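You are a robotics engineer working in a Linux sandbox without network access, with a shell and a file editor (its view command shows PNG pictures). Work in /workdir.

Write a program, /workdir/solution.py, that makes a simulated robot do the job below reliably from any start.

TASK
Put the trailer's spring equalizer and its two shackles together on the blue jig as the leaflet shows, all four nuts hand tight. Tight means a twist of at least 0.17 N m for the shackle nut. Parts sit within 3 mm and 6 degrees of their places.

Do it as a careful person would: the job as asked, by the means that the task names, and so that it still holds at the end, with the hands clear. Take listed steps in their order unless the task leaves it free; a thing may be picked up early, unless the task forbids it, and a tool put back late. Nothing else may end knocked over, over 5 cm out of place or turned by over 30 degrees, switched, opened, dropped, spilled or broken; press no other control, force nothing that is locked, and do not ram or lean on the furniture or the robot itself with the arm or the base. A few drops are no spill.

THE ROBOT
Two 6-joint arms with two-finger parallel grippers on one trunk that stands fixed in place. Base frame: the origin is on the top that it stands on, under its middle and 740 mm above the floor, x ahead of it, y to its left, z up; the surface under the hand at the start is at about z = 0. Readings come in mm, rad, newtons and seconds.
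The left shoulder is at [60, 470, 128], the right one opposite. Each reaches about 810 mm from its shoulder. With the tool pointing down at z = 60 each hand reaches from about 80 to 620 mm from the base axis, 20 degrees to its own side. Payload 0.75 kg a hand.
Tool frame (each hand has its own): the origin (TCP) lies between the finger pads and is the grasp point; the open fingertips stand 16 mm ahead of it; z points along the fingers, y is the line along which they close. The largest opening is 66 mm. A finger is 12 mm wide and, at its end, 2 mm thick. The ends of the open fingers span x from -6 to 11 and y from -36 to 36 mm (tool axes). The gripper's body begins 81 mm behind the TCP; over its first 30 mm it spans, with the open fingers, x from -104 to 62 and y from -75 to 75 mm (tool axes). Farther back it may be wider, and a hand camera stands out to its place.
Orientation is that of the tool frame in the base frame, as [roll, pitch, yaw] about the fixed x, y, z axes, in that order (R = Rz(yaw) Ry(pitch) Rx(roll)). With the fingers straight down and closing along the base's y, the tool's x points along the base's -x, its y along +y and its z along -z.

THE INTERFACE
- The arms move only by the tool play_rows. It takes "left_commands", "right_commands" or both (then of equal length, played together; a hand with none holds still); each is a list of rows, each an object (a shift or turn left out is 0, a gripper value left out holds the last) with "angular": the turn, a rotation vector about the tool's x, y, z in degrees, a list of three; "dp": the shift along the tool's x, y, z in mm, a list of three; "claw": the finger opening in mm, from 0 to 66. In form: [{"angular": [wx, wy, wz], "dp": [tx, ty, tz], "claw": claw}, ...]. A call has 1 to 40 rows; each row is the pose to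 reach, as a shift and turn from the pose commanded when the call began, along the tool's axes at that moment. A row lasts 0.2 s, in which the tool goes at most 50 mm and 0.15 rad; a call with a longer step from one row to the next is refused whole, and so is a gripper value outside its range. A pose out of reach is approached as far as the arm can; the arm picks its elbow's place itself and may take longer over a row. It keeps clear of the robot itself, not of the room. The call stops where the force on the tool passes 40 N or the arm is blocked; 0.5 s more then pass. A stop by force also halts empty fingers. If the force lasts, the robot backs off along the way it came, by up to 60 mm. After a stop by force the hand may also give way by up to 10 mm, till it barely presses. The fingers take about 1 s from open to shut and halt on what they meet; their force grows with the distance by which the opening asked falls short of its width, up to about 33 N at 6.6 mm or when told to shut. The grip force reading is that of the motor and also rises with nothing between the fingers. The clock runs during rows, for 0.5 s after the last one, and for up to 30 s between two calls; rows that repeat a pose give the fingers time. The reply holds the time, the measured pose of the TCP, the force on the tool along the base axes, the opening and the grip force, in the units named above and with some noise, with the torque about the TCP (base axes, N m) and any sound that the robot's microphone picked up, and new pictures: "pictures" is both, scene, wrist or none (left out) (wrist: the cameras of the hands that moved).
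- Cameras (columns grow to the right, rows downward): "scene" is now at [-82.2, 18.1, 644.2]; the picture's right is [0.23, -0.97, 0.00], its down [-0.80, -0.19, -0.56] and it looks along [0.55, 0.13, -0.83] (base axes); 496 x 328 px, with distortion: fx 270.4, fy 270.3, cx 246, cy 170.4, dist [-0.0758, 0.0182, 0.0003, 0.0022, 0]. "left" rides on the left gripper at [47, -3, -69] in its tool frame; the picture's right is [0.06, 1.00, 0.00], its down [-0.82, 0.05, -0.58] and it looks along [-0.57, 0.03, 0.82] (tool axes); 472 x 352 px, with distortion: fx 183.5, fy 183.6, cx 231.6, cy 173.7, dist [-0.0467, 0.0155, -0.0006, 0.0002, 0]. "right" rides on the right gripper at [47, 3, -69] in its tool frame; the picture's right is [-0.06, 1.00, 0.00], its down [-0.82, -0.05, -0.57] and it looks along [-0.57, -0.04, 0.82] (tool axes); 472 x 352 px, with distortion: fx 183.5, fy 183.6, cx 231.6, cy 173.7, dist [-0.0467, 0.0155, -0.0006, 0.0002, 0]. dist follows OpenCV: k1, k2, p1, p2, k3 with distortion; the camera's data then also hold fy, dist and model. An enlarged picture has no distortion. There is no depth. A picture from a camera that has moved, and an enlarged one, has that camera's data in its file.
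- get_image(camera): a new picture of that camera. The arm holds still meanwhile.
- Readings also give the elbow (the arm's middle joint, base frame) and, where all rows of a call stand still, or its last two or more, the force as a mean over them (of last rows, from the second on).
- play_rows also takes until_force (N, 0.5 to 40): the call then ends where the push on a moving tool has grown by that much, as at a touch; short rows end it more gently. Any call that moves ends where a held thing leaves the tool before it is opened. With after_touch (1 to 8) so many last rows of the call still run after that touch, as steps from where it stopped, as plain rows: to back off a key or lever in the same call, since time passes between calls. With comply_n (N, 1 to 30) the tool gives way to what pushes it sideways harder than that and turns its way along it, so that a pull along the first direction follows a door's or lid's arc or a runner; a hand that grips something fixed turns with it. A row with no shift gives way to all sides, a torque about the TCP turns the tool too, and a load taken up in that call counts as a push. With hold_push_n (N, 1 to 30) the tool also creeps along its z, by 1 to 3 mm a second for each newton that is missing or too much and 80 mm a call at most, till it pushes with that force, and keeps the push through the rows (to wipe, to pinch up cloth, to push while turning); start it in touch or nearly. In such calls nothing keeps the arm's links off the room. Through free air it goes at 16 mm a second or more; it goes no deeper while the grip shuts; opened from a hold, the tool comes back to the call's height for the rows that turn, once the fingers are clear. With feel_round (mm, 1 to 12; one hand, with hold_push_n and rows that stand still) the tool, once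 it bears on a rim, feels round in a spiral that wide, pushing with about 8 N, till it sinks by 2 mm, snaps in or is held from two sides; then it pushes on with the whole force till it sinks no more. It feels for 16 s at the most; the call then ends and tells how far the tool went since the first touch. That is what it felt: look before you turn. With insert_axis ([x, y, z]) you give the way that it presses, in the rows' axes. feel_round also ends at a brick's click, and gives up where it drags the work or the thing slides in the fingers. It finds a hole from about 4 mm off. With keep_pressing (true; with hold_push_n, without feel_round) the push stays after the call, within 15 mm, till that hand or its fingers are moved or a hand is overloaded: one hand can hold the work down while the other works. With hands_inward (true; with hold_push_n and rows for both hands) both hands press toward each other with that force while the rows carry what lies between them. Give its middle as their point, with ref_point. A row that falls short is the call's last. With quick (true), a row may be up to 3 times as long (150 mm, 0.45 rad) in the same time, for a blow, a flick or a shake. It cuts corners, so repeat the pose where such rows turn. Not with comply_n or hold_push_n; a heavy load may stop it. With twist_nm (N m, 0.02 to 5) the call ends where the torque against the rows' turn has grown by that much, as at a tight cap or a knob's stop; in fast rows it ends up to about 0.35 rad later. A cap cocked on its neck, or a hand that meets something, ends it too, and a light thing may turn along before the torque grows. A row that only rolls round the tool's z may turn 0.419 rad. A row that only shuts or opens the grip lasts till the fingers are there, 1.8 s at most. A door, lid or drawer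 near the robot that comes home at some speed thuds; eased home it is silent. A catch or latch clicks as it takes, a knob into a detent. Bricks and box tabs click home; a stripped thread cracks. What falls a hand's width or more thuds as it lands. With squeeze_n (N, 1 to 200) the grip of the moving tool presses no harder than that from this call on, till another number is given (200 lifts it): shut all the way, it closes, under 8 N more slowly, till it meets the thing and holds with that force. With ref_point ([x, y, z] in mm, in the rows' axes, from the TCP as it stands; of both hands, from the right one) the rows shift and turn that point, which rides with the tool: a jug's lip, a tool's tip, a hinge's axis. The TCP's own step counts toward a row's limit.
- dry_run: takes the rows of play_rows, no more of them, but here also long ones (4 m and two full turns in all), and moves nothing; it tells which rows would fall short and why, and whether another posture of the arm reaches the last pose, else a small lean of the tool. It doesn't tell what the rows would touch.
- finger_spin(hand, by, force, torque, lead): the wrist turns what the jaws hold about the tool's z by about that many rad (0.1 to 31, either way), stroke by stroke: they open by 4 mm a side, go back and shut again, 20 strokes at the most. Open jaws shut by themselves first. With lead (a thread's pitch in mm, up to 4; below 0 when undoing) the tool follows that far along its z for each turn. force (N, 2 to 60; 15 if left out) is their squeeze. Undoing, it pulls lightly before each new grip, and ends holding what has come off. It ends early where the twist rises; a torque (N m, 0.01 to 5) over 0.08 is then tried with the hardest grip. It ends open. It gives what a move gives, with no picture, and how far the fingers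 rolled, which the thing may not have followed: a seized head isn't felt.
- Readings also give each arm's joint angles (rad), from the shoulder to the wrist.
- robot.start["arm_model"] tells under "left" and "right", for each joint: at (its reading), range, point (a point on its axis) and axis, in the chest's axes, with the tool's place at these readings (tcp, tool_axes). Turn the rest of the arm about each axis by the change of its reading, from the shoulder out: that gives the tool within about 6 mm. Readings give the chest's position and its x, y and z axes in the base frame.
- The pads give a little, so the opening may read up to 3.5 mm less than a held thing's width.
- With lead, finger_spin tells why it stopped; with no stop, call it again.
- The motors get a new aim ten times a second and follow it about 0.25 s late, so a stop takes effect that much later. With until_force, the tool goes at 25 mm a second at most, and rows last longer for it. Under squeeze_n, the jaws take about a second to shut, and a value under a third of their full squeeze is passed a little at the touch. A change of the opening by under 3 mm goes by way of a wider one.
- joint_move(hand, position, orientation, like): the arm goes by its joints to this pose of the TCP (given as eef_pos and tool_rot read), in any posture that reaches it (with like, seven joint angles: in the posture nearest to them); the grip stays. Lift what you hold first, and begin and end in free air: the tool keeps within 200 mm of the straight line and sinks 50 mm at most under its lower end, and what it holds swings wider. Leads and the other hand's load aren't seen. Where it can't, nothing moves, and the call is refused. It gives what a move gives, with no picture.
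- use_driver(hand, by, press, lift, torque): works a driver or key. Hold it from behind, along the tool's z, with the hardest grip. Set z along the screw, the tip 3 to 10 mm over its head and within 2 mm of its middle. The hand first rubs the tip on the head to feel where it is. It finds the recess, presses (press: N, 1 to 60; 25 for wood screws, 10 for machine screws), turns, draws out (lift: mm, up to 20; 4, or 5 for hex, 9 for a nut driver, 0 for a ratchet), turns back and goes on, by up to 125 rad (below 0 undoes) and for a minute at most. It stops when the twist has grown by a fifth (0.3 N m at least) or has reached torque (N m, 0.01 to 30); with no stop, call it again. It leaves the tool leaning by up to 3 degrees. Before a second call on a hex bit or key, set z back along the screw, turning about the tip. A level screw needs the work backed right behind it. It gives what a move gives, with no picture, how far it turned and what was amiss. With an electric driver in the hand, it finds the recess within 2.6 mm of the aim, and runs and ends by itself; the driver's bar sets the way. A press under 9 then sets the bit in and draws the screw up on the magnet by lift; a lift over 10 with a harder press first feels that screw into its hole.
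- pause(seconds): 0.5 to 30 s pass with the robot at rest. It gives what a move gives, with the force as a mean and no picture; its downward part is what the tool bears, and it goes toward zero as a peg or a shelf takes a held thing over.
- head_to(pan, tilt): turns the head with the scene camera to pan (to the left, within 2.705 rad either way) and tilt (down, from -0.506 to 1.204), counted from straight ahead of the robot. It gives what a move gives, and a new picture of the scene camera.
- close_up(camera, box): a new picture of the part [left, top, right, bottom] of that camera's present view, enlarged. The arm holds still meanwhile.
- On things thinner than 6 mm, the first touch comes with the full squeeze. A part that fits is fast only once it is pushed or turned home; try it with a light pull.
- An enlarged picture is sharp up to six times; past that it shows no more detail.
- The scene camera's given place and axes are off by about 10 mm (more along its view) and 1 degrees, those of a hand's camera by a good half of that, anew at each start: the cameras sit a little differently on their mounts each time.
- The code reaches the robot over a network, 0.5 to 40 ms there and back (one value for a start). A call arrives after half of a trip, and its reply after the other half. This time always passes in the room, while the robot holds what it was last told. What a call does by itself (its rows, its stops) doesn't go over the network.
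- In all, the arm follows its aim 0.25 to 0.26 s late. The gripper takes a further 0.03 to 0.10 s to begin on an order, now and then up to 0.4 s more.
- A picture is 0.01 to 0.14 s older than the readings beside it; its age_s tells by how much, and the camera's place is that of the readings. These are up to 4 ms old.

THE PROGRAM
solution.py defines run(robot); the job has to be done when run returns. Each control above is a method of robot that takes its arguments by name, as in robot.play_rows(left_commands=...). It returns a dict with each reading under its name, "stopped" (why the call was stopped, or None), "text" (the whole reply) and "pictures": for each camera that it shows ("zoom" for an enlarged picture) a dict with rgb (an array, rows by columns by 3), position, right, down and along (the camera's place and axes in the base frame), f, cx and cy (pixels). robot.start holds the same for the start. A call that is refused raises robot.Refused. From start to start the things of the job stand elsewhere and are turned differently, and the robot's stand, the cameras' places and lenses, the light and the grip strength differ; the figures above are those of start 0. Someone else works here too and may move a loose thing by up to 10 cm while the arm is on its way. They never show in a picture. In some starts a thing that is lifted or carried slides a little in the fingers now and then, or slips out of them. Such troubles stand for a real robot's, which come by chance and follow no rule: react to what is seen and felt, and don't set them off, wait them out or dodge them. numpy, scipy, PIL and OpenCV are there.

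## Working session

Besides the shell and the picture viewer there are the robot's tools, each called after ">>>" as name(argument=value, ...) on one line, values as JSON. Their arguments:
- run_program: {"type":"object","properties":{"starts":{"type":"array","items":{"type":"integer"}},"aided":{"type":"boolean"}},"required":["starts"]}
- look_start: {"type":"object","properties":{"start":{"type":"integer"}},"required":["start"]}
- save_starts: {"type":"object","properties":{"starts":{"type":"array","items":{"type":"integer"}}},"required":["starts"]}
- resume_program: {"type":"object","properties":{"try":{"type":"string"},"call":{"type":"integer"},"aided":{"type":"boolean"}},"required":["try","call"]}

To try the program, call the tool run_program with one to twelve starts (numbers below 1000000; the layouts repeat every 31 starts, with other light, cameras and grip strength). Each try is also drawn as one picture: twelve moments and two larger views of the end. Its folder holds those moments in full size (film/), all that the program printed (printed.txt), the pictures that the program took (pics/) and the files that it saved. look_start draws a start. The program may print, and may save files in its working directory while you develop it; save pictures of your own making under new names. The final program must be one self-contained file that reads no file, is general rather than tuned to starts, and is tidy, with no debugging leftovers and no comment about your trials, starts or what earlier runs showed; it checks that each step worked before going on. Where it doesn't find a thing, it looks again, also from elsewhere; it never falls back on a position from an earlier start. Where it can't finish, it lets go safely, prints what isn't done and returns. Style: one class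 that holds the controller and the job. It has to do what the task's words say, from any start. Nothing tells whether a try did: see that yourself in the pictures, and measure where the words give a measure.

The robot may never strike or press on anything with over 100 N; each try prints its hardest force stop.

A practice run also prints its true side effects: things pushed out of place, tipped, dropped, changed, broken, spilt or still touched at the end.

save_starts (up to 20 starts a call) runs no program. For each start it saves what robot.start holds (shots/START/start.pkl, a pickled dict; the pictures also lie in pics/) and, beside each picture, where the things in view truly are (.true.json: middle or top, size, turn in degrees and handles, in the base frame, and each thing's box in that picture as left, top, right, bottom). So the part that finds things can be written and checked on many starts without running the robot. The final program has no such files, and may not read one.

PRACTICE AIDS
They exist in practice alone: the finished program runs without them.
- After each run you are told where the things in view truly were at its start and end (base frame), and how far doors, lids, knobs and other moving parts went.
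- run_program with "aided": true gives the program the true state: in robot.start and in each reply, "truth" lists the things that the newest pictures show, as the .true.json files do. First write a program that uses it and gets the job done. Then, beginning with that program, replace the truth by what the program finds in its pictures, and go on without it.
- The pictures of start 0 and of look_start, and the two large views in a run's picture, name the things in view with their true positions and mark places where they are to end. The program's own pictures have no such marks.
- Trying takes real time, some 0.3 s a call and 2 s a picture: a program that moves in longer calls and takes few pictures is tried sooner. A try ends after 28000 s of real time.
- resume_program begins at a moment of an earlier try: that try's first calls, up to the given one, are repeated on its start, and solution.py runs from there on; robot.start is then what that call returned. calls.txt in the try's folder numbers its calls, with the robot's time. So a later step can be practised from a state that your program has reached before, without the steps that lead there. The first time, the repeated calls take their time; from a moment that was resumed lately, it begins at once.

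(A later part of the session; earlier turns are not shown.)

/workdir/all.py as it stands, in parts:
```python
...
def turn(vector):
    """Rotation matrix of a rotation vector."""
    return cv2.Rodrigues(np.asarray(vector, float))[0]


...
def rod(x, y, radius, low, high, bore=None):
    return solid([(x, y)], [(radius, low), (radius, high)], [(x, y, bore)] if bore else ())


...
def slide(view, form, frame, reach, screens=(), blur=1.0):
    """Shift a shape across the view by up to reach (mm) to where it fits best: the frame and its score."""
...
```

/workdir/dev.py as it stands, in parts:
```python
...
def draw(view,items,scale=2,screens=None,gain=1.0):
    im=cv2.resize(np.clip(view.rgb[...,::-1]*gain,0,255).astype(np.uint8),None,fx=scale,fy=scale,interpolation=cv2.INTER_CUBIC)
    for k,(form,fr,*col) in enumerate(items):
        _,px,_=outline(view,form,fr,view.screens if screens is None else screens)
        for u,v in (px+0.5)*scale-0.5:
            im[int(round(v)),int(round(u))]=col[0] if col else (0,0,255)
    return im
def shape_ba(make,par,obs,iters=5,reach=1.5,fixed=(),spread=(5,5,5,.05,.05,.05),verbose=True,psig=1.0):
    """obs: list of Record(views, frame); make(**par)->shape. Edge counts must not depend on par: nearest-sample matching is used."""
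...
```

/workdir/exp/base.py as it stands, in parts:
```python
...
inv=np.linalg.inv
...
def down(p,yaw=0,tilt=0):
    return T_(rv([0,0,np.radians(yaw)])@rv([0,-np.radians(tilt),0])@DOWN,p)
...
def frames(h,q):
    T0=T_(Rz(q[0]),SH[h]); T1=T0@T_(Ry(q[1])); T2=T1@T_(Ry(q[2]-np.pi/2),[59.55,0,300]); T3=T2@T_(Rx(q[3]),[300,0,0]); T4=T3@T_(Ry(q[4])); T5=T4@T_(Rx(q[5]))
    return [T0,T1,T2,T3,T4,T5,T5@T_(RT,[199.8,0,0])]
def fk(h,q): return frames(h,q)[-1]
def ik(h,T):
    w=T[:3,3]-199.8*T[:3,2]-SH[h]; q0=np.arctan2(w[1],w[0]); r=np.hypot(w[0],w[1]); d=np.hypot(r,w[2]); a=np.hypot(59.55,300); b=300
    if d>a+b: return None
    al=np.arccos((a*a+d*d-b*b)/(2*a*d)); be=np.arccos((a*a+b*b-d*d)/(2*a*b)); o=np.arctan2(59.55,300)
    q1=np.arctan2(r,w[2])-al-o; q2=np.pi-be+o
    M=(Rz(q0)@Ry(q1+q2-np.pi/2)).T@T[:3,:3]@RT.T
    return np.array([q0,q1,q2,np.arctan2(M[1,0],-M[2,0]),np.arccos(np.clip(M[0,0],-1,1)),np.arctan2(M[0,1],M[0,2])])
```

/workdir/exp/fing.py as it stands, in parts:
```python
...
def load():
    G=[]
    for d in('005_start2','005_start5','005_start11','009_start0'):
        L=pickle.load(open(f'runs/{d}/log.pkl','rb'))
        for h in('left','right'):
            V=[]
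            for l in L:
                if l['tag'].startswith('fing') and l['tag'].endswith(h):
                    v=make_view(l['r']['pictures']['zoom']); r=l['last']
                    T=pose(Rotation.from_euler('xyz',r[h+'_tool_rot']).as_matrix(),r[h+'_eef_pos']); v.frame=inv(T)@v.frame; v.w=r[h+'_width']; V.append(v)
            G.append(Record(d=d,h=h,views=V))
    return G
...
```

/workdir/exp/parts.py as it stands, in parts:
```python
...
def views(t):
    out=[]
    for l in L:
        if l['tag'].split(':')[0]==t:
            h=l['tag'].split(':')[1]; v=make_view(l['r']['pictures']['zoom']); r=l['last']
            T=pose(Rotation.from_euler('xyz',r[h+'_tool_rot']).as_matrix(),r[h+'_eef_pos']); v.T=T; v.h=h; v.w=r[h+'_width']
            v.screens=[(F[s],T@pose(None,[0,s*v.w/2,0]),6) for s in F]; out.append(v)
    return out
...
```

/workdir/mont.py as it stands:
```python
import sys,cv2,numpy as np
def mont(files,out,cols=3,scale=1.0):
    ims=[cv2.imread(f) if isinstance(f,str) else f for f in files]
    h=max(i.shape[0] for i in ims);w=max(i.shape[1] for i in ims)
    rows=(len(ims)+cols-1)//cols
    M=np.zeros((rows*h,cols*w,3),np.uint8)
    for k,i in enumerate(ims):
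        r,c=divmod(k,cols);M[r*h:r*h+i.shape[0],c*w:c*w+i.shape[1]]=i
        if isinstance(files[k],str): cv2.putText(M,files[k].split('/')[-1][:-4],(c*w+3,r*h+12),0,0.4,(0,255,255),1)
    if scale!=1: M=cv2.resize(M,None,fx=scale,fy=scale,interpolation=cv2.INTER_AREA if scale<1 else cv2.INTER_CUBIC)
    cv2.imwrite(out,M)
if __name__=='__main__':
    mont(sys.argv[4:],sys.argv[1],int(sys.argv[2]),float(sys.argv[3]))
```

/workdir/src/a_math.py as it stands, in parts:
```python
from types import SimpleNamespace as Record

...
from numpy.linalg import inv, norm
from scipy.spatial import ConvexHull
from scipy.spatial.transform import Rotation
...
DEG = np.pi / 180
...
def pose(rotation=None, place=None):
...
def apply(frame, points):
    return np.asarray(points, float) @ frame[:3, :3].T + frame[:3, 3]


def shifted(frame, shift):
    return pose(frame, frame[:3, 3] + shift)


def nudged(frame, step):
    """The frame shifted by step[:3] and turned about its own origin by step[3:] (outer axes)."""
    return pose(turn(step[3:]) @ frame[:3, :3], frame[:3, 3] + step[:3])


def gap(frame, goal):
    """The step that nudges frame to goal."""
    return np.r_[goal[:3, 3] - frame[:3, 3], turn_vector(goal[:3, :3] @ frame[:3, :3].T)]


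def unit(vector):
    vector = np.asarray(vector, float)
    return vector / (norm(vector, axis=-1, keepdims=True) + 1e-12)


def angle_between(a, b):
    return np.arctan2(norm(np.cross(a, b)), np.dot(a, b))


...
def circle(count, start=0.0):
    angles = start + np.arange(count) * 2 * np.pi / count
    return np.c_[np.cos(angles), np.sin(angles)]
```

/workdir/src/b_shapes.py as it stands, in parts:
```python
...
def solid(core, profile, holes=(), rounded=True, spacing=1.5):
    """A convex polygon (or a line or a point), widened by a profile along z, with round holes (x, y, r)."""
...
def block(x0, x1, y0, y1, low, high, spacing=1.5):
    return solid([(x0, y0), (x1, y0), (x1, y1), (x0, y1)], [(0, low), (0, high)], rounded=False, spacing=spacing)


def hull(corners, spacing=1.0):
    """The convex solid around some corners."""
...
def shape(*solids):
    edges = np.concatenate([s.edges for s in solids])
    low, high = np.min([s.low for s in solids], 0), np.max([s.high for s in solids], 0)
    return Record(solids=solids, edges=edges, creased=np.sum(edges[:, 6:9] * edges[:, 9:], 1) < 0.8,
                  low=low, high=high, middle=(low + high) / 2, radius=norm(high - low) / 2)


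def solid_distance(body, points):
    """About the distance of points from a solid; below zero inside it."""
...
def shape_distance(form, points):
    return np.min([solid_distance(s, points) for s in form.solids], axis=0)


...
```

View /workdir/pics/a.png

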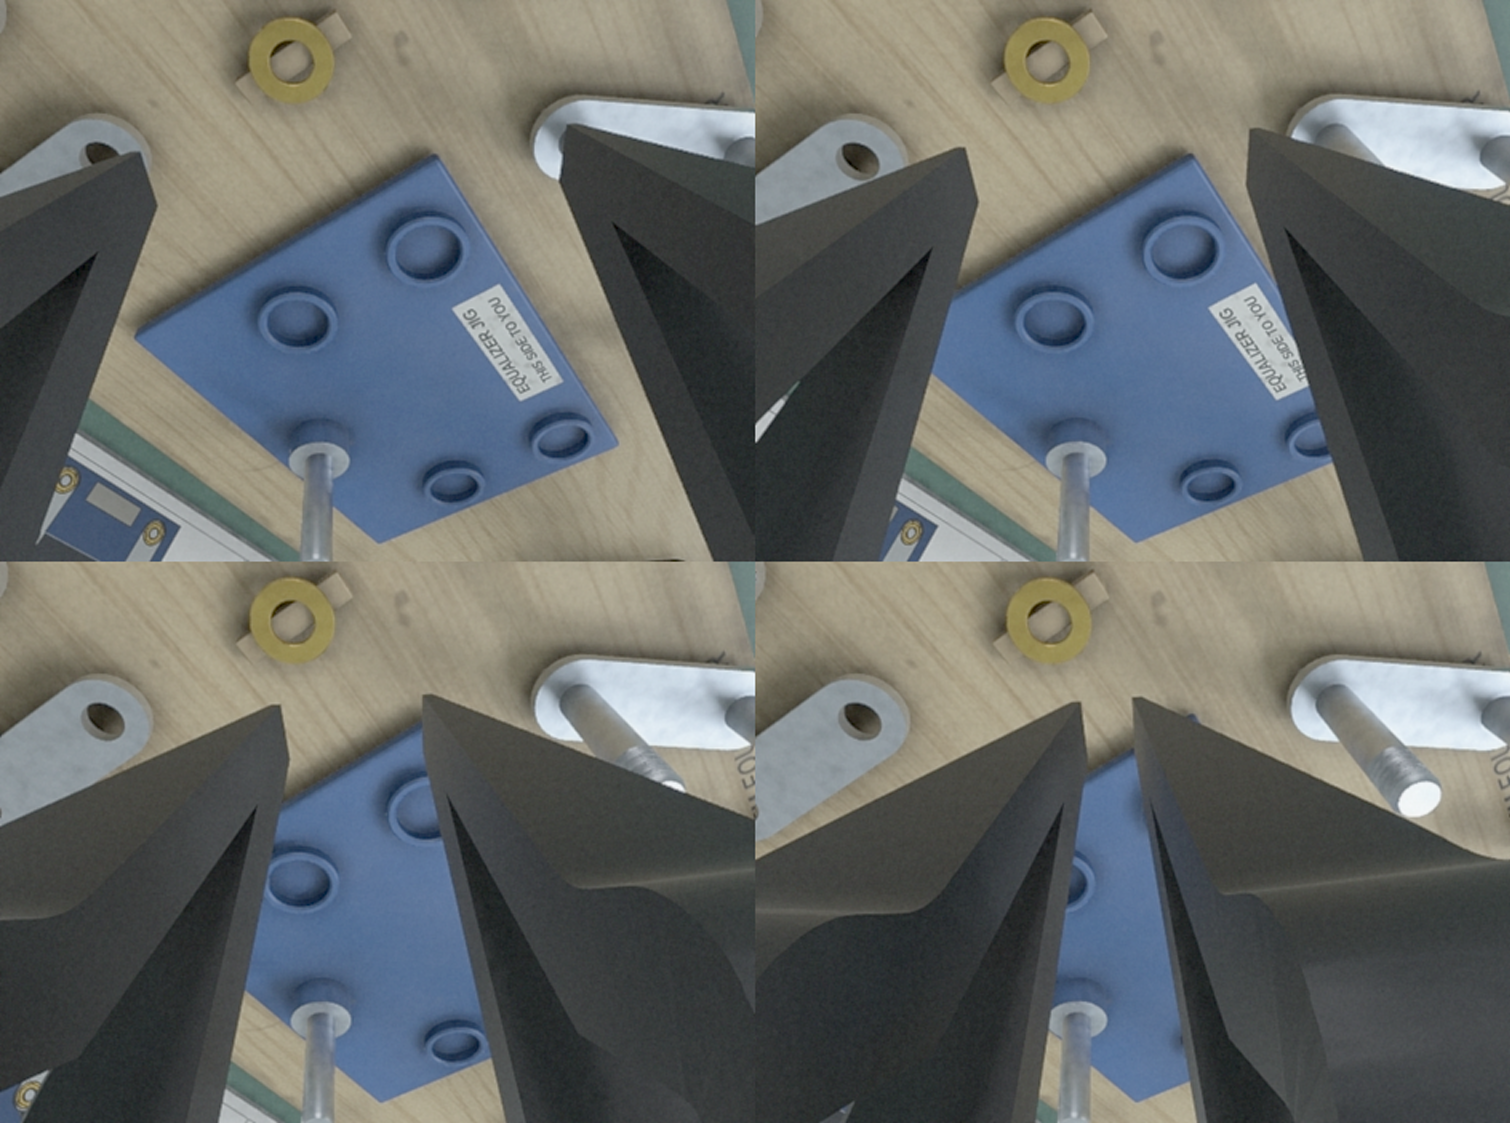

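```bash
cd /workdir; cat > src/e_arm.py <<'E'


# ---------------------------------------------------------------- the arms

SHOULDERS = {"left": (60.0, 470.0, 128.2), "right": (60.0, -470.0, 128.2)}
JOINTS = [(2, (0, 0, 0)), (1, (0, 0, 0)), (1, (59.55, 0, 300)), (2, (0, 0, 300)), (1, (0, 0, 0)), (2, (0, 0, 199.8))]
LOWEST = np.array([-2.9, -1.6, 0.45, -2.0, 0.22, -2.95])
HIGHEST = np.array([2.9, 1.17, 2.85, 2.0, 2.1, 2.95])
PLAY = np.array([4, 13, 8, 3, 3, 3]) / 1000
MODEL_SPREAD = np.r_[0.02, 0.02, 0.02, 0.05, 0.05, 0.05, 20, 20, 1, 6, 6, 6, 0.015, 0.015, 0.015]


def tool_at(angles):
    """Tool frames, seen from the shoulder, for any array of joint angles."""
    frame = np.eye(4)
    for angle, (axis, offset) in zip(np.moveaxis(np.asarray(angles, float), -1, 0), JOINTS):
        a, b = (axis + 1) % 3, (axis + 2) % 3
        link = np.tile(pose(None, offset), angle.shape + (1, 1))
        link[..., a, a] = link[..., b, b] = np.cos(angle)
        link[..., b, a], link[..., a, b] = np.sin(angle), -np.sin(angle)
        frame = frame @ link
    return frame


def angles_for(frames):
    """Joint angles, elbow up, for tool frames seen from the shoulder; the elbow is straight if they are too far."""
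    upper, lower, hand = (norm(JOINTS[k][1]) for k in (2, 3, 5))
    crook = angle_between(JOINTS[2][1], Z)
    x, y, z = np.moveaxis(frames[..., :3, 3] - hand * frames[..., :3, 2], -1, 0)
    span = np.sqrt(x * x + y * y + z * z)
    lift = np.arccos(np.clip((upper ** 2 + span ** 2 - lower ** 2) / (2 * upper * span), -1, 1))
    bend = np.arccos(np.clip((span ** 2 - upper ** 2 - lower ** 2) / (2 * upper * lower), -1, 1))
    angles = np.zeros(span.shape + (6,))
    angles[..., :3] = np.stack([np.arctan2(y, x), np.arctan2(np.hypot(x, y), z) - lift - crook, bend + crook], -1)
    rest = np.swapaxes(tool_at(angles)[..., :3, :3], -1, -2) @ frames[..., :3, :3]
    angles[..., 3] = np.arctan2(rest[..., 1, 2], rest[..., 0, 2])
    angles[..., 4] = np.arccos(np.clip(rest[..., 2, 2], -1, 1))
    angles[..., 5] = np.arctan2(rest[..., 2, 1], -rest[..., 2, 0])
    return angles


def within_limits(angles):
    return ((angles > LOWEST) & (angles < HIGHEST)).all(-1)


def set_model(arm, model):
    """Take over an arm's joint offsets, the shift of its shoulder and that of its camera."""
    arm.model, arm.offsets = model, model[:6]
    arm.base, arm.mount = shifted(arm.given_base, model[6:9]), nudged(arm.given_mount, model[9:])


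def tool_of(arm, angles=None):
    """Where the tool truly is, in the jig's frame, at these motor angles."""
    return arm.base @ tool_at((arm.angles if angles is None else angles) + arm.offsets)


def motors_for(arm, frames):
    return angles_for(inv(arm.base) @ frames) - arm.offsets


def add_sighting(arm, view, found, angles):
    """Improve an arm's model by a sight of the jig or, with no angles, of its own fingers."""
    doubt = inv(found.information + np.diag([1e-4] * 3 + [1.0] * 3)) + np.diag([0.3 ** 2] * 3 + [0.003 ** 2] * 3)
    arm.sightings.append((angles, inv(view.frame) @ found.frame, np.linalg.cholesky(inv(doubt)).T))

    def misses(model):
        set_model(arm, model)
        return np.concatenate([model / MODEL_SPREAD] + [
            weight @ gap(np.eye(4), (np.eye(4) if motors is None else tool_of(arm, motors)) @ arm.mount @ seen)
            for motors, seen, weight in arm.sightings])

    set_model(arm, least_squares(misses, arm.model, x_scale=MODEL_SPREAD, loss="soft_l1", f_scale=2, max_nfev=8).x)
E
sed -i 's/^from scipy.spatial import ConvexHull/from scipy.optimize import least_squares\nfrom scipy.spatial import ConvexHull/' src/a_math.py
sed -i "s/if l\['tag'\].startswith('fing') and l\['tag'\].endswith(h):/if l['tag'].startswith('fing') and l['tag'].endswith(h) and 'zoom' in l['r']['pictures']:/" exp/fing.py
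cat > /tmp/a.py <<'E'
from dev import *
import base
q=np.array([.3,.4,1.2,.2,1.1,-.7]); print(np.abs(pose(None,SHOULDERS['right'])@tool_at(q)-base.fk('right',q)).max(),angles_for(tool_at(q)),angles_for(tool_at([q,q])).shape)
from fing import *
G=load(); O=pickle.load(open('exp/jigobs.pkl','rb')); ims=[]
for g in G[:6]:
    st=int(g.d.split('start')[1]); print(g.d,g.h,[(v.w,round(v.f)) for v in g.views])
    os_=[o for o in O if o.st==st and o.h==g.h and o.score>0.6][:15]
    arm=Record(given_base=pose(None,np.array(SHOULDERS[g.h])-[355,-35,2.5]),given_mount=inv(os_[0].T)@os_[0].cam,sightings=[]); set_model(arm,np.zeros(15))
    t=time.time()
    for o in os_: add_sighting(arm,Record(frame=o.cam),Record(frame=o.frame,information=np.diag([100]*3+[1e6]*3)),base.ik(g.h,o.T))
    print(arm.model*np.r_[[100]*6,[1]*6,[100]*3],time.time()-t)
    for v in g.views: v.frame=arm.mount
    ims.append(draw(g.views[0],[(hand(g.views[0].w),np.eye(4))],1,gain=1.8))
pickle.dump(G[:6],open('exp/fingers.pkl','wb'))
mont(ims,'pics/a.png',3)
E
./py /tmp/a.py
```

```text
1.1368683772161603e-13 [ 0.3  0.4  1.2  0.2  1.1 -0.7] (2, 6)
005_start2 left [(66.0, 459), (43.9, 459), (22.1, 459), (0.0, 459)]
[ 0.2  -0.56 -0.04 -0.81 -1.97 -2.64 -3.85  0.56 -0.25  5.2  -4.61 -2.    0.59 -0.31 -0.11] 1.2392361164093018
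005_start2 right [(66.0, 459), (43.9, 459), (22.1, 459), (0.0, 459)]
[-0.12  0.46 -1.25  0.64 -3.31  1.86 -9.65 -0.71  0.24 -1.63 -2.37  8.1  -0.37 -0.76  0.23] 1.2203166484832764
005_start5 left [(65.9, 459), (44.1, 459), (22.1, 459), (0.0, 459)]
[-0.92  0.12  0.08  3.54  0.17  3.5  -0.64 -2.65 -0.01  3.24  4.31 -9.1  -1.33 -0.45  0.17] 1.004335641860962
005_start5 right [(65.9, 459), (44.1, 459), (22.1, 459), (0.0, 459)]
[ 0.09 -0.11 -0.27 -0.43 -0.49  1.9  -1.46  0.46 -0.12 -1.01  2.52  2.31  0.6  -0.26  0.09] 1.1033260822296143
005_start11 left [(66.1, 459), (44.1, 459), (22.0, 459), (0.0, 459)]
[-0.49  0.17  0.11  2.37  0.42  1.69  0.4  -1.76 -0.23  1.26  1.79  2.17  0.53 -0.    0.1 ] 0.9141771793365479
005_start11 right [(66.1, 459), (44.1, 459), (22.0, 459), (0.0, 459)]
[-2.77 -1.19  1.28  8.8  -1.25  6.63 -1.4  -3.04 -0.03  6.77  2.38 -3.08  0.52 -0.96  0.44] 1.0663845539093018
```

```bash
cd /workdir; cat > exp/fing2.py <<'E'
from fing import *
G=pickle.load(open('exp/fingers.pkl','rb'))
par={k:float(p.default) for k,p in inspect.signature(mk).parameters.items()}
ims=[]
for k,w in((0,66),(1,44),(0,66),(2,22)):
    obs=[]
    for g in G:
        v=g.views[k]; S=hand(w,**par); best=None
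        for a in(-.03,0,.03):
            fr,_=slide(v,S,pose(turn(Z*a)),5,blur=3)
            r=fit([v],[(S,np.eye(4))],fr,(1,1,1.5,.004,.004,.03),2,expected=np.eye(4),rounds=4)
            if best is None or r.score>best.score: best=r
        obs.append(Record(views=[v],frame=best.frame,expected=np.eye(4),spread=(.4,.4,1,.003,.003,.03)))
    p=shape_ba(lambda **p:hand(w,**p),dict(par),obs,8,1.5,psig=2,fixed=('tz',),verbose=False)
    p=shape_ba(lambda **p:hand(w,**p),p,obs,6,.6,psig=2,fixed=('tz',))
    if k<2: par=p
    print(np.array([gap(np.eye(4),o.frame)*[1,1,1,100,100,100] for o in obs]).T) if k==0 else 0
    ims+=[draw(o.views[0],[(hand(w,**p),o.frame)],1,gain=1.8) for o in obs[1::2]]
mont(ims[3:],'pics/a.png',3)
E
./py exp/fing2.py
```

```text
score 0.89 {'x0': (-1.54, 0.33), 'x1': (8.6, 0.26), 'yt': (-0.07, 0.16), 'th': (1.35, 0.36), 'bx0': (-10.8, 0.96), 'bx1': (14.8, 0.37), 'yb': (2.17, 0.49), 'ox1': (15.28, 0.63), 'yo': (12.45, 1.7)}
[[ 0.14 -0.09  0.1   0.   -0.   -0.16]
 [ 0.04 -0.37  0.32 -0.15  0.12 -0.47]
 [ 0.75 -0.34 -0.27 -0.22 -0.18 -0.07]
 [-0.07 -0.09  0.13 -0.03  0.06  0.07]
 [-0.08  0.04  0.02  0.04  0.07 -0.08]
 [-0.09 -0.07  0.36  0.62  0.81  0.1 ]]
score 0.86 {'x0': (-1.5, 0.36), 'x1': (8.56, 0.26), 'yt': (-0.07, 0.12), 'th': (1.47, 0.3), 'bx0': (-11.26, 1.0), 'bx1': (14.67, 0.36), 'yb': (2.53, 0.38), 'ox1': (14.72, 0.58), 'yo': (14.27, 1.39)}
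score 0.89 {'x0': (-1.55, 0.33), 'x1': (8.59, 0.26), 'yt': (-0.06, 0.16), 'th': (1.36, 0.36), 'bx0': (-10.94, 0.96), 'bx1': (14.76, 0.37), 'yb': (2.24, 0.5), 'ox1': (15.14, 0.64), 'yo': (12.88, 1.72)}
[[ 0.14 -0.09  0.1   0.01 -0.   -0.16]
 [ 0.04 -0.36  0.32 -0.16  0.12 -0.47]
 [ 0.75 -0.34 -0.26 -0.22 -0.18 -0.08]
 [-0.07 -0.08  0.12 -0.04  0.07  0.07]
 [-0.09  0.03  0.03  0.03  0.07 -0.09]
 [-0.12 -0.06  0.34  0.62  0.81  0.13]]
score 0.87 {'x0': (-1.54, 0.45), 'x1': (8.51, 0.27), 'yt': (-0.09, 0.08), 'th': (1.64, 0.28), 'bx0': (-11.91, 1.06), 'bx1': (14.55, 0.38), 'yb': (2.84, 0.26), 'ox1': (13.95, 0.58), 'yo': (15.99, 1.17)}
```

View /workdir/pics/a.png

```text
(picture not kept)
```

```bash
cd /workdir
cat > /tmp/a.py <<'E'
from dev import *
L=pickle.load(open('runs/009_start0/log.pkl','rb'))
ims=[(255*(l['r']['pictures']['zoom']['rgb'][...,::-1]/255.)**0.7).astype(np.uint8) for l in L if l['tag'].split(':')[0] in('strap','washer','link','eq') and 'zoom' in l['r']['pictures']]
print(len(ims)); mont(ims[::2][:9],'pics/a.png',3,1)
print(L[3]['r']['text'][:900])
E
./py /tmp/a.py
```

```text
24
time: 5.0
left_eef_pos: [330.1, 470.8, 273.0]
left_tool_rot: [-3.138, -0.023, -3.14]
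left_ft_force: [-4.5, 0.5, -8.1]
left_ft_torque: [-0.09, -0.31, -0.02]
left_width: 66.1
left_grip_force: 0.0
left_joint angles: [-0.005, -0.271, 0.0, 1.709, 0.003, 1.726, -0.003]
left_elbow: [36.9, 470.0, 433.0]
right_eef_pos: [330.9, -469.9, 273.8]
right_tool_rot: [3.137, -0.019, 3.138]
right_ft_force: [-0.6, -1.8, -3.4]
right_ft_torque: [0.09, -0.25, 0.01]
right_width: 66.1
right_grip_force: 0.1
right_joint angles: [-0.003, -0.269, 0.0, 1.705, 0.005, 1.726, -0.002]
right_elbow: [38.0, -470.1, 433.2]
chest position: [0.0, 0.0, 128.2]
chest axes: [[1.0, 0.0, 0.0], [0.0, 1.0, 0.0], [0.0, 0.0, 1.0]]
head pan, tilt: [0.229, 0.972]
```

View /workdir/pics/a.png

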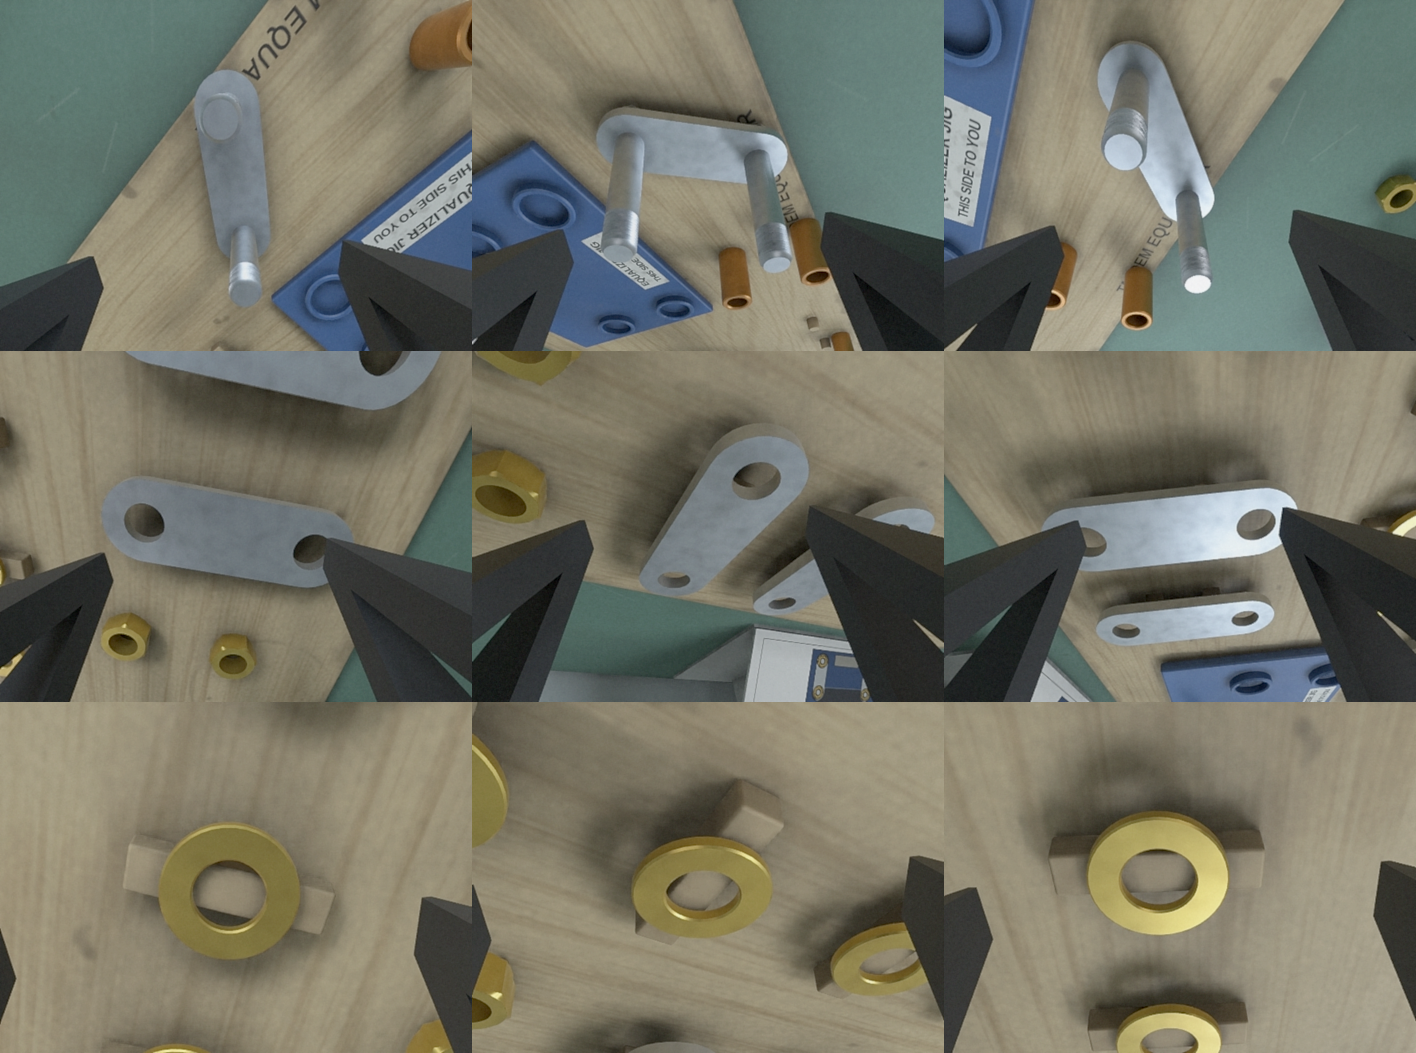

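```bash
cd /workdir; cat > src/c_parts.py <<'E'


# ---------------------------------------------------------------- the hand, the jig and the parts
# Lengths are in mm. The jig's frame has its origin on the table under the middle of the blue plate,
# x towards the leaflet and z up.

PINCH = np.array([3.5, 0, 12])
WIDE_OPEN = 66.0
BOARD_TOP, PLATE_TOP = 9.0, 19.0
BOLT_X, BOLT_Y, PIN_X = (10.0, -56.0), (73.0, -73.0), 50.0
LINK_PLATE, LINK_HEIGHT, HALF_SPAN = 15.0, 83.0, 33.0


def finger_section(z, side, width):
    """The four corners of a finger's cross section, in the tool's frame."""
    left, right, inner, outer = (np.interp(z, [-81, -34, 16], ends) for ends in
                                 ([-19, -18.3, -1.55], [19, 18.6, 8.55], [5, 4.5, -0.07], [25, 24.5, 1.5]))
    return np.array([(x, side * (y + width / 2), z) for x in (left, right) for y in (inner, outer)])


@lru_cache(maxsize=16)
def fingers(width):
    solids = [hull(np.concatenate([finger_section(z, side, width) for z in (16, -34, -60)]), 0.5) for side in (-1, 1)]
    for finger in solids:
        finger.edges = finger.edges[finger.edges[:, 2] > -14]
    return shape(*solids)


@lru_cache(maxsize=16)
def hand_balls(width):
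    """The hand and wrist as balls (x, y, z, radius) in the tool's frame."""
    balls = []
    for side in (-1, 1):
        for z in (16, 10, 3, -5, -14, -24, -34, -46, -58, -70):
            corners = finger_section(z, side, width)
            balls += [(*p, 0) for p in np.r_[corners, (corners[:2] + corners[2:]) / 2]]
    balls += [(x, y, -96, 19) for x in (-18, 18) for y in (-62, -37, -12, 12, 37, 62)]
    balls += [(52, 0, -72, 15), (-50, 0, -125, 22), (-82, -11, -118, 27), (-82, 11, -118, 27)]
    return np.array(balls + [(0, 0, z, 42) for z in (-135, -170, -205)])


def ball_grid(xs, ys, zs, radius):
    return np.array([(x, y, z, radius) for x in xs for y in ys for z in zs], float)


def pin(x, low, high, radius=7.0, chamfer=1.4):
    return solid([(x, 0)], [(radius, low), (radius, high - chamfer), (radius - chamfer, high)], spacing=1.0)


def link_shape():
    ends = (-HALF_SPAN, HALF_SPAN)
    return shape(solid([(x, 0) for x in ends], [(16, 9), (16, LINK_PLATE)]),
                 *[rod(x, 0, 11.5, 0, 9) for x in ends], *[pin(x, LINK_PLATE, LINK_HEIGHT) for x in ends])


def equalizer_shape():
    """Three tubes between two thin plates, without the edges along which they merge."""
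    centres = np.array([(0, BOLT_Y[0]), (0, BOLT_Y[1]), (PIN_X - BOLT_X[0], 0)])
    out = 16.1 * unit([centres[0, 1], centres[2, 0]])
    left = np.array([centres[2] + out, centres[0] + out, centres[0] - [11.35, 0]])
    core, holes = np.r_[left, left[::-1] * [1, -1]], [(x, y, 11.55) for x, y in centres]
    plates = [solid(core, [(0, z), (0, z + 3)], holes, rounded=False) for z in (-22, 19)]
    tubes = [rod(x, y, 16.1, -22, 22, bore) for x, y, bore in holes]
    filled = solid(core, [(0, -30), (0, 30)], rounded=False)
    for body in plates + tubes:
        from_centre = norm(body.edges[:, None, :2] - centres, axis=2).min(1)
        merged = (solid_distance(filled, body.edges[:, :3]) < -0.1) & (abs(body.edges[:, 2]) > 21.9)
        body.edges = body.edges[from_centre > 16 if len(body.core) > 1 else (from_centre < 14) | ~merged]
    return shape(*plates, *tubes)


def grips(point, width, headings, tilts=(0, -15, 15, -30, 30, -45, 45), cost=0.0, spare=22):
    """Ways to pinch a point of a part from above: turned to headings, then tilted about the closing line."""
    return [Record(frame=pose(turn(Z * a * DEG) @ turn(Y * (np.pi + tilt * DEG)), point) @ pose(None, -PINCH),
                   width=width, opening=min(WIDE_OPEN, width + spare), cost=cost + (tilt / 30) ** 2)
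            for a in headings for tilt in tilts]


def kind(name, form, balls, holes, turns, two_sided, ways):
    """A kind of part. It looks the same after each of so many turns about z and, if two sided, upside down."""
    symmetries = [pose(turn(Z * 2 * np.pi * k / turns) @ turn(X * np.pi * flip))
                  for flip in range(1 + two_sided) for k in range(turns)]
    return Record(name=name, shape=form, balls=balls, symmetries=np.array(symmetries), grips=ways,
                  feet=np.array([(x, y, form.low[2]) for x, y in holes]))


ENDS = [(-HALF_SPAN, 0), (HALF_SPAN, 0)]
LINK = kind("link", link_shape(),
            np.r_[ball_grid((-33, 0, 33), [0], [14], 16), ball_grid((-33, 33), [0], (36, 50, 63, 76), 8)],
            ENDS, 2, False, grips((HALF_SPAN, 0, 62), 14, (90, 270)))
BUSHING = kind("bushing", shape(rod(0, 0, 11, -22, 22, 7.5)), ball_grid([0], [0], (-12, 0, 12), 12),
               [(0, 0)], 24, True, grips((0, 0, 8), 22, [0]))
EQUALIZER = kind("equalizer", equalizer_shape(),
                 np.r_[ball_grid([0], np.linspace(-73, 73, 7), (-8, 8), 17), ball_grid([20], (-36, 36), (-8, 8), 17),
                       ball_grid([40], [0], (-8, 8), 17)],
                 [(0, BOLT_Y[0]), (0, BOLT_Y[1]), (PIN_X - BOLT_X[0], 0)], 1, True,
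                 grips((8.55, 0, 14), 39.8, (90, 270), (0, -15, 15), spare=12))
STRAP = kind("strap", shape(solid(ENDS, [(16, -3), (16, 3)], [(x, y, 7.6) for x, y in ENDS])),
             ball_grid((-42, -21, 0, 21, 42), (-10, 10), [0], 5), ENDS, 2, True, grips((0, 0, 0), 32, [0]))
WASHER = kind("washer", shape(rod(0, 0, 14.5, -1.5, 1.5, 8.0)), ball_grid((-8, 8), (-8, 8), [0], 4),
              [(0, 0)], 24, True, grips((0, 0, 0), 29, [0]))
NUT = kind("nut", shape(solid(12.7 * circle(6), [(0, -6), (0, 6)], [(0, 0, 7.4)], rounded=False, spacing=1.0)),
           ball_grid((-5, 5), (-5, 5), [0], 7), [(0, 0)], 6, True, grips((0, 0, 1), 22, [0]))

JIG = shape(block(-79.6, 79.6, -104.5, 104.5, PLATE_TOP - 9, PLATE_TOP),
            block(-72.96, -48.67, -37.19, 37.19, PLATE_TOP, PLATE_TOP + 0.05),
            *[rod(x, y, 17.17, PLATE_TOP, PLATE_TOP + 6.1, 13.85) for x in BOLT_X for y in BOLT_Y],
            rod(PIN_X, 0, 15.1, PLATE_TOP, PLATE_TOP + 15.1), pin(PIN_X, PLATE_TOP + 15.1, PLATE_TOP + 67.2, 6.95, 1))
BOARD = shape(block(-195, 135, -400, 400, BOARD_TOP - 0.5, BOARD_TOP, spacing=3))
PEGS = shape(*[rod(x, y, 5.25, BOARD_TOP, BOARD_TOP + 14) for x, y in
               ((-15, 320), (-75, 320), (-135, 320), (-155, 260), (-155, 195), (-155, 130))])
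RESTS = shape(*[block(-76, -34, y - 6, y + 6, 0, 17) for y in (-165, -220, -275, -330)],
              *[block(30, 80, y - 12, y + 12, 0, 19) for y in (-175, -240)])
LEAFLET = shape(hull([(x, y, z) for x, z in ((163, 0), (300, 0), (215, 330), (300, 330)) for y in (-216, 216)], 50))
GROUND = shape(block(-195, 135, -400, 400, -20, BOARD_TOP - 3, 500), block(-900, 900, -900, 900, -200, -3, 500))
ROBOT = shape(rod(0, 0, 55, 0, 15), rod(0, 0, 32, 0, 700),
              *[rod(60, y, radius, 0, top) for y in (-470, 470) for radius, top in ((102, 12), (68, 150))])
E
cat > src/f_plan.py <<'E'


# ---------------------------------------------------------------- room to move

def clearance(obstacles, frames, balls):
    """For each frame, the room (up to 30 mm) between the obstacles and the balls that ride on it."""
    points = np.einsum("...ij,kj->...ki", frames[..., :3, :3], balls[:, :3]) + frames[..., None, :3, 3]
    radii = np.broadcast_to(balls[:, 3], points.shape[:-1])
    room = np.full(radii.shape, 30.0)
    for form, frame in obstacles:
        local = apply(inv(frame), points)
        near = np.nonzero(np.maximum(form.low - local, local - form.high).max(-1) - radii < room)
        if len(near[0]):
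            room[near] = np.minimum(room[near], shape_distance(form, local[near]) - radii[near])
    return room.min(-1)


def carried(balls, frame):
    return np.c_[apply(frame, balls[:, :3]), balls[:, 3]]


def between(start, end, step=12.0):
    """Joint angles on the way from start to end, about step (mm) apart at the hand."""
    count = int(norm((end - start) * [550, 550, 400, 220, 220, 110]) / step) + 1
    return np.linspace(start, end, count + 1)[1:]


def raised(arm, angles, height, radius=None):
    """The same turn of the tool at a greater height, as near to the shoulder as reach demands or radius asks."""
    frame = inv(arm.base) @ tool_of(arm, angles)
    frame[2, 3] = max(frame[2, 3], height - arm.base[2, 3])
    outward = frame[:3, 3] * [1, 1, 0]
    pulls = np.arange(0, 200, 15) + (norm(outward) - radius if radius else 0)
    options = angles_for(np.array([shifted(frame, -pull * unit(outward)) for pull in pulls])) - arm.offsets
    return options[np.argmax(within_limits(options))]


def route(arm, start, end, balls, obstacles):
    """Corners of a short way between two postures that keeps clear of the obstacles, and its least room."""
    ends = tool_of(arm, np.array([start, end]))
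    at_ends = clearance(obstacles, ends, balls)
    best = None
    for height, radius in [(0, None)] + [(h, r) for h in (90, 130, 170, 210, 260, 320) for r in (None, 400, 300)]:
        corners = [start, raised(arm, start, height), raised(arm, end, height), end]
        if radius:
            corners.insert(2, raised(arm, (corners[1] + corners[2]) / 2, height, radius))
        frames = tool_of(arm, np.concatenate([between(a, b) for a, b in zip(corners, corners[1:])]))
        from_ends = norm(frames[:, None, :2, 3] - ends[:, :2, 3], axis=2)
        needed = np.minimum((at_ends - 3 + 0.25 * from_ends).min(1), 24)
        spare = (clearance(obstacles, frames, balls) - needed).min()
        if best is None or spare > best[1]:
            best = corners[1:], spare
        if spare >= 0:
            break
    return best
E
sed -i 's/^from types import SimpleNamespace as Record/from functools import lru_cache\nfrom types import SimpleNamespace as Record/' src/a_math.py
cat > /tmp/a.py <<'E'
import time; t=time.time()
from dev import *
print(time.time()-t)
import json
print(json.dumps(json.load(open(glob.glob('shots/0/pics/*scene*.true.json')[0])))[:1200])
E
./py /tmp/a.py
```

```text
0.5150802135467529
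{"time_s": 0.0, "things": [{"name": "black equalizer", "centre": [418.0, 268.0, 31.0], "size": [178.0, 72.0, 44.0], "yaw": 178.0, "tilt": 0, "foot_top_z": [9.0, 53.0], "box": [183, 108, 218, 161]}, {"name": "two bolt shackle link", "centre": [293.0, 493.0, 12.0], "size": [32.0, 98.0, 83.0], "yaw": -102.0, "tilt": 98, "foot_top_z": [-9.0, 33.0], "box": [102, 145, 141, 176]}, {"name": "shackle strap", "centre": [460.0, -160.0, 22.0], "size": [32.0, 98.0, 6.0], "yaw": -90.0, "tilt": 0, "foot_top_z": [19.0, 25.0], "box": [346, 138, 358, 166]}, {"name": "two bolt shackle link", "centre": [252.0, -49.0, 51.0], "size": [32.0, 98.0, 83.0], "yaw": -128.0, "tilt": 0, "foot_top_z": [9.0, 92.0], "box": [289, 184, 324, 222]}, {"name": "shackle strap", "centre": [460.0, -225.0, 22.0], "size": [32.0, 98.0, 6.0], "yaw": -90.0, "tilt": 0, "foot_top_z": [19.0, 25.0], "box": [369, 142, 381, 170]}, {"name": "bronze bushing", "centre": [278.0, 59.0, 31.0], "size": [22.0, 22.0, 44.0], "yaw": 60.0, "tilt": 0, "foot_top_z": [9.0, 53.0], "box": [260, 180, 270, 197]}, {"name": "bronze bushing", "centre": [231.0, 272.0, 31.0], "size": [22.0, 22.0, 44.0], "yaw": -127.0, "tilt": 0, "foot_top_z": [9.0, 53.0], "
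```

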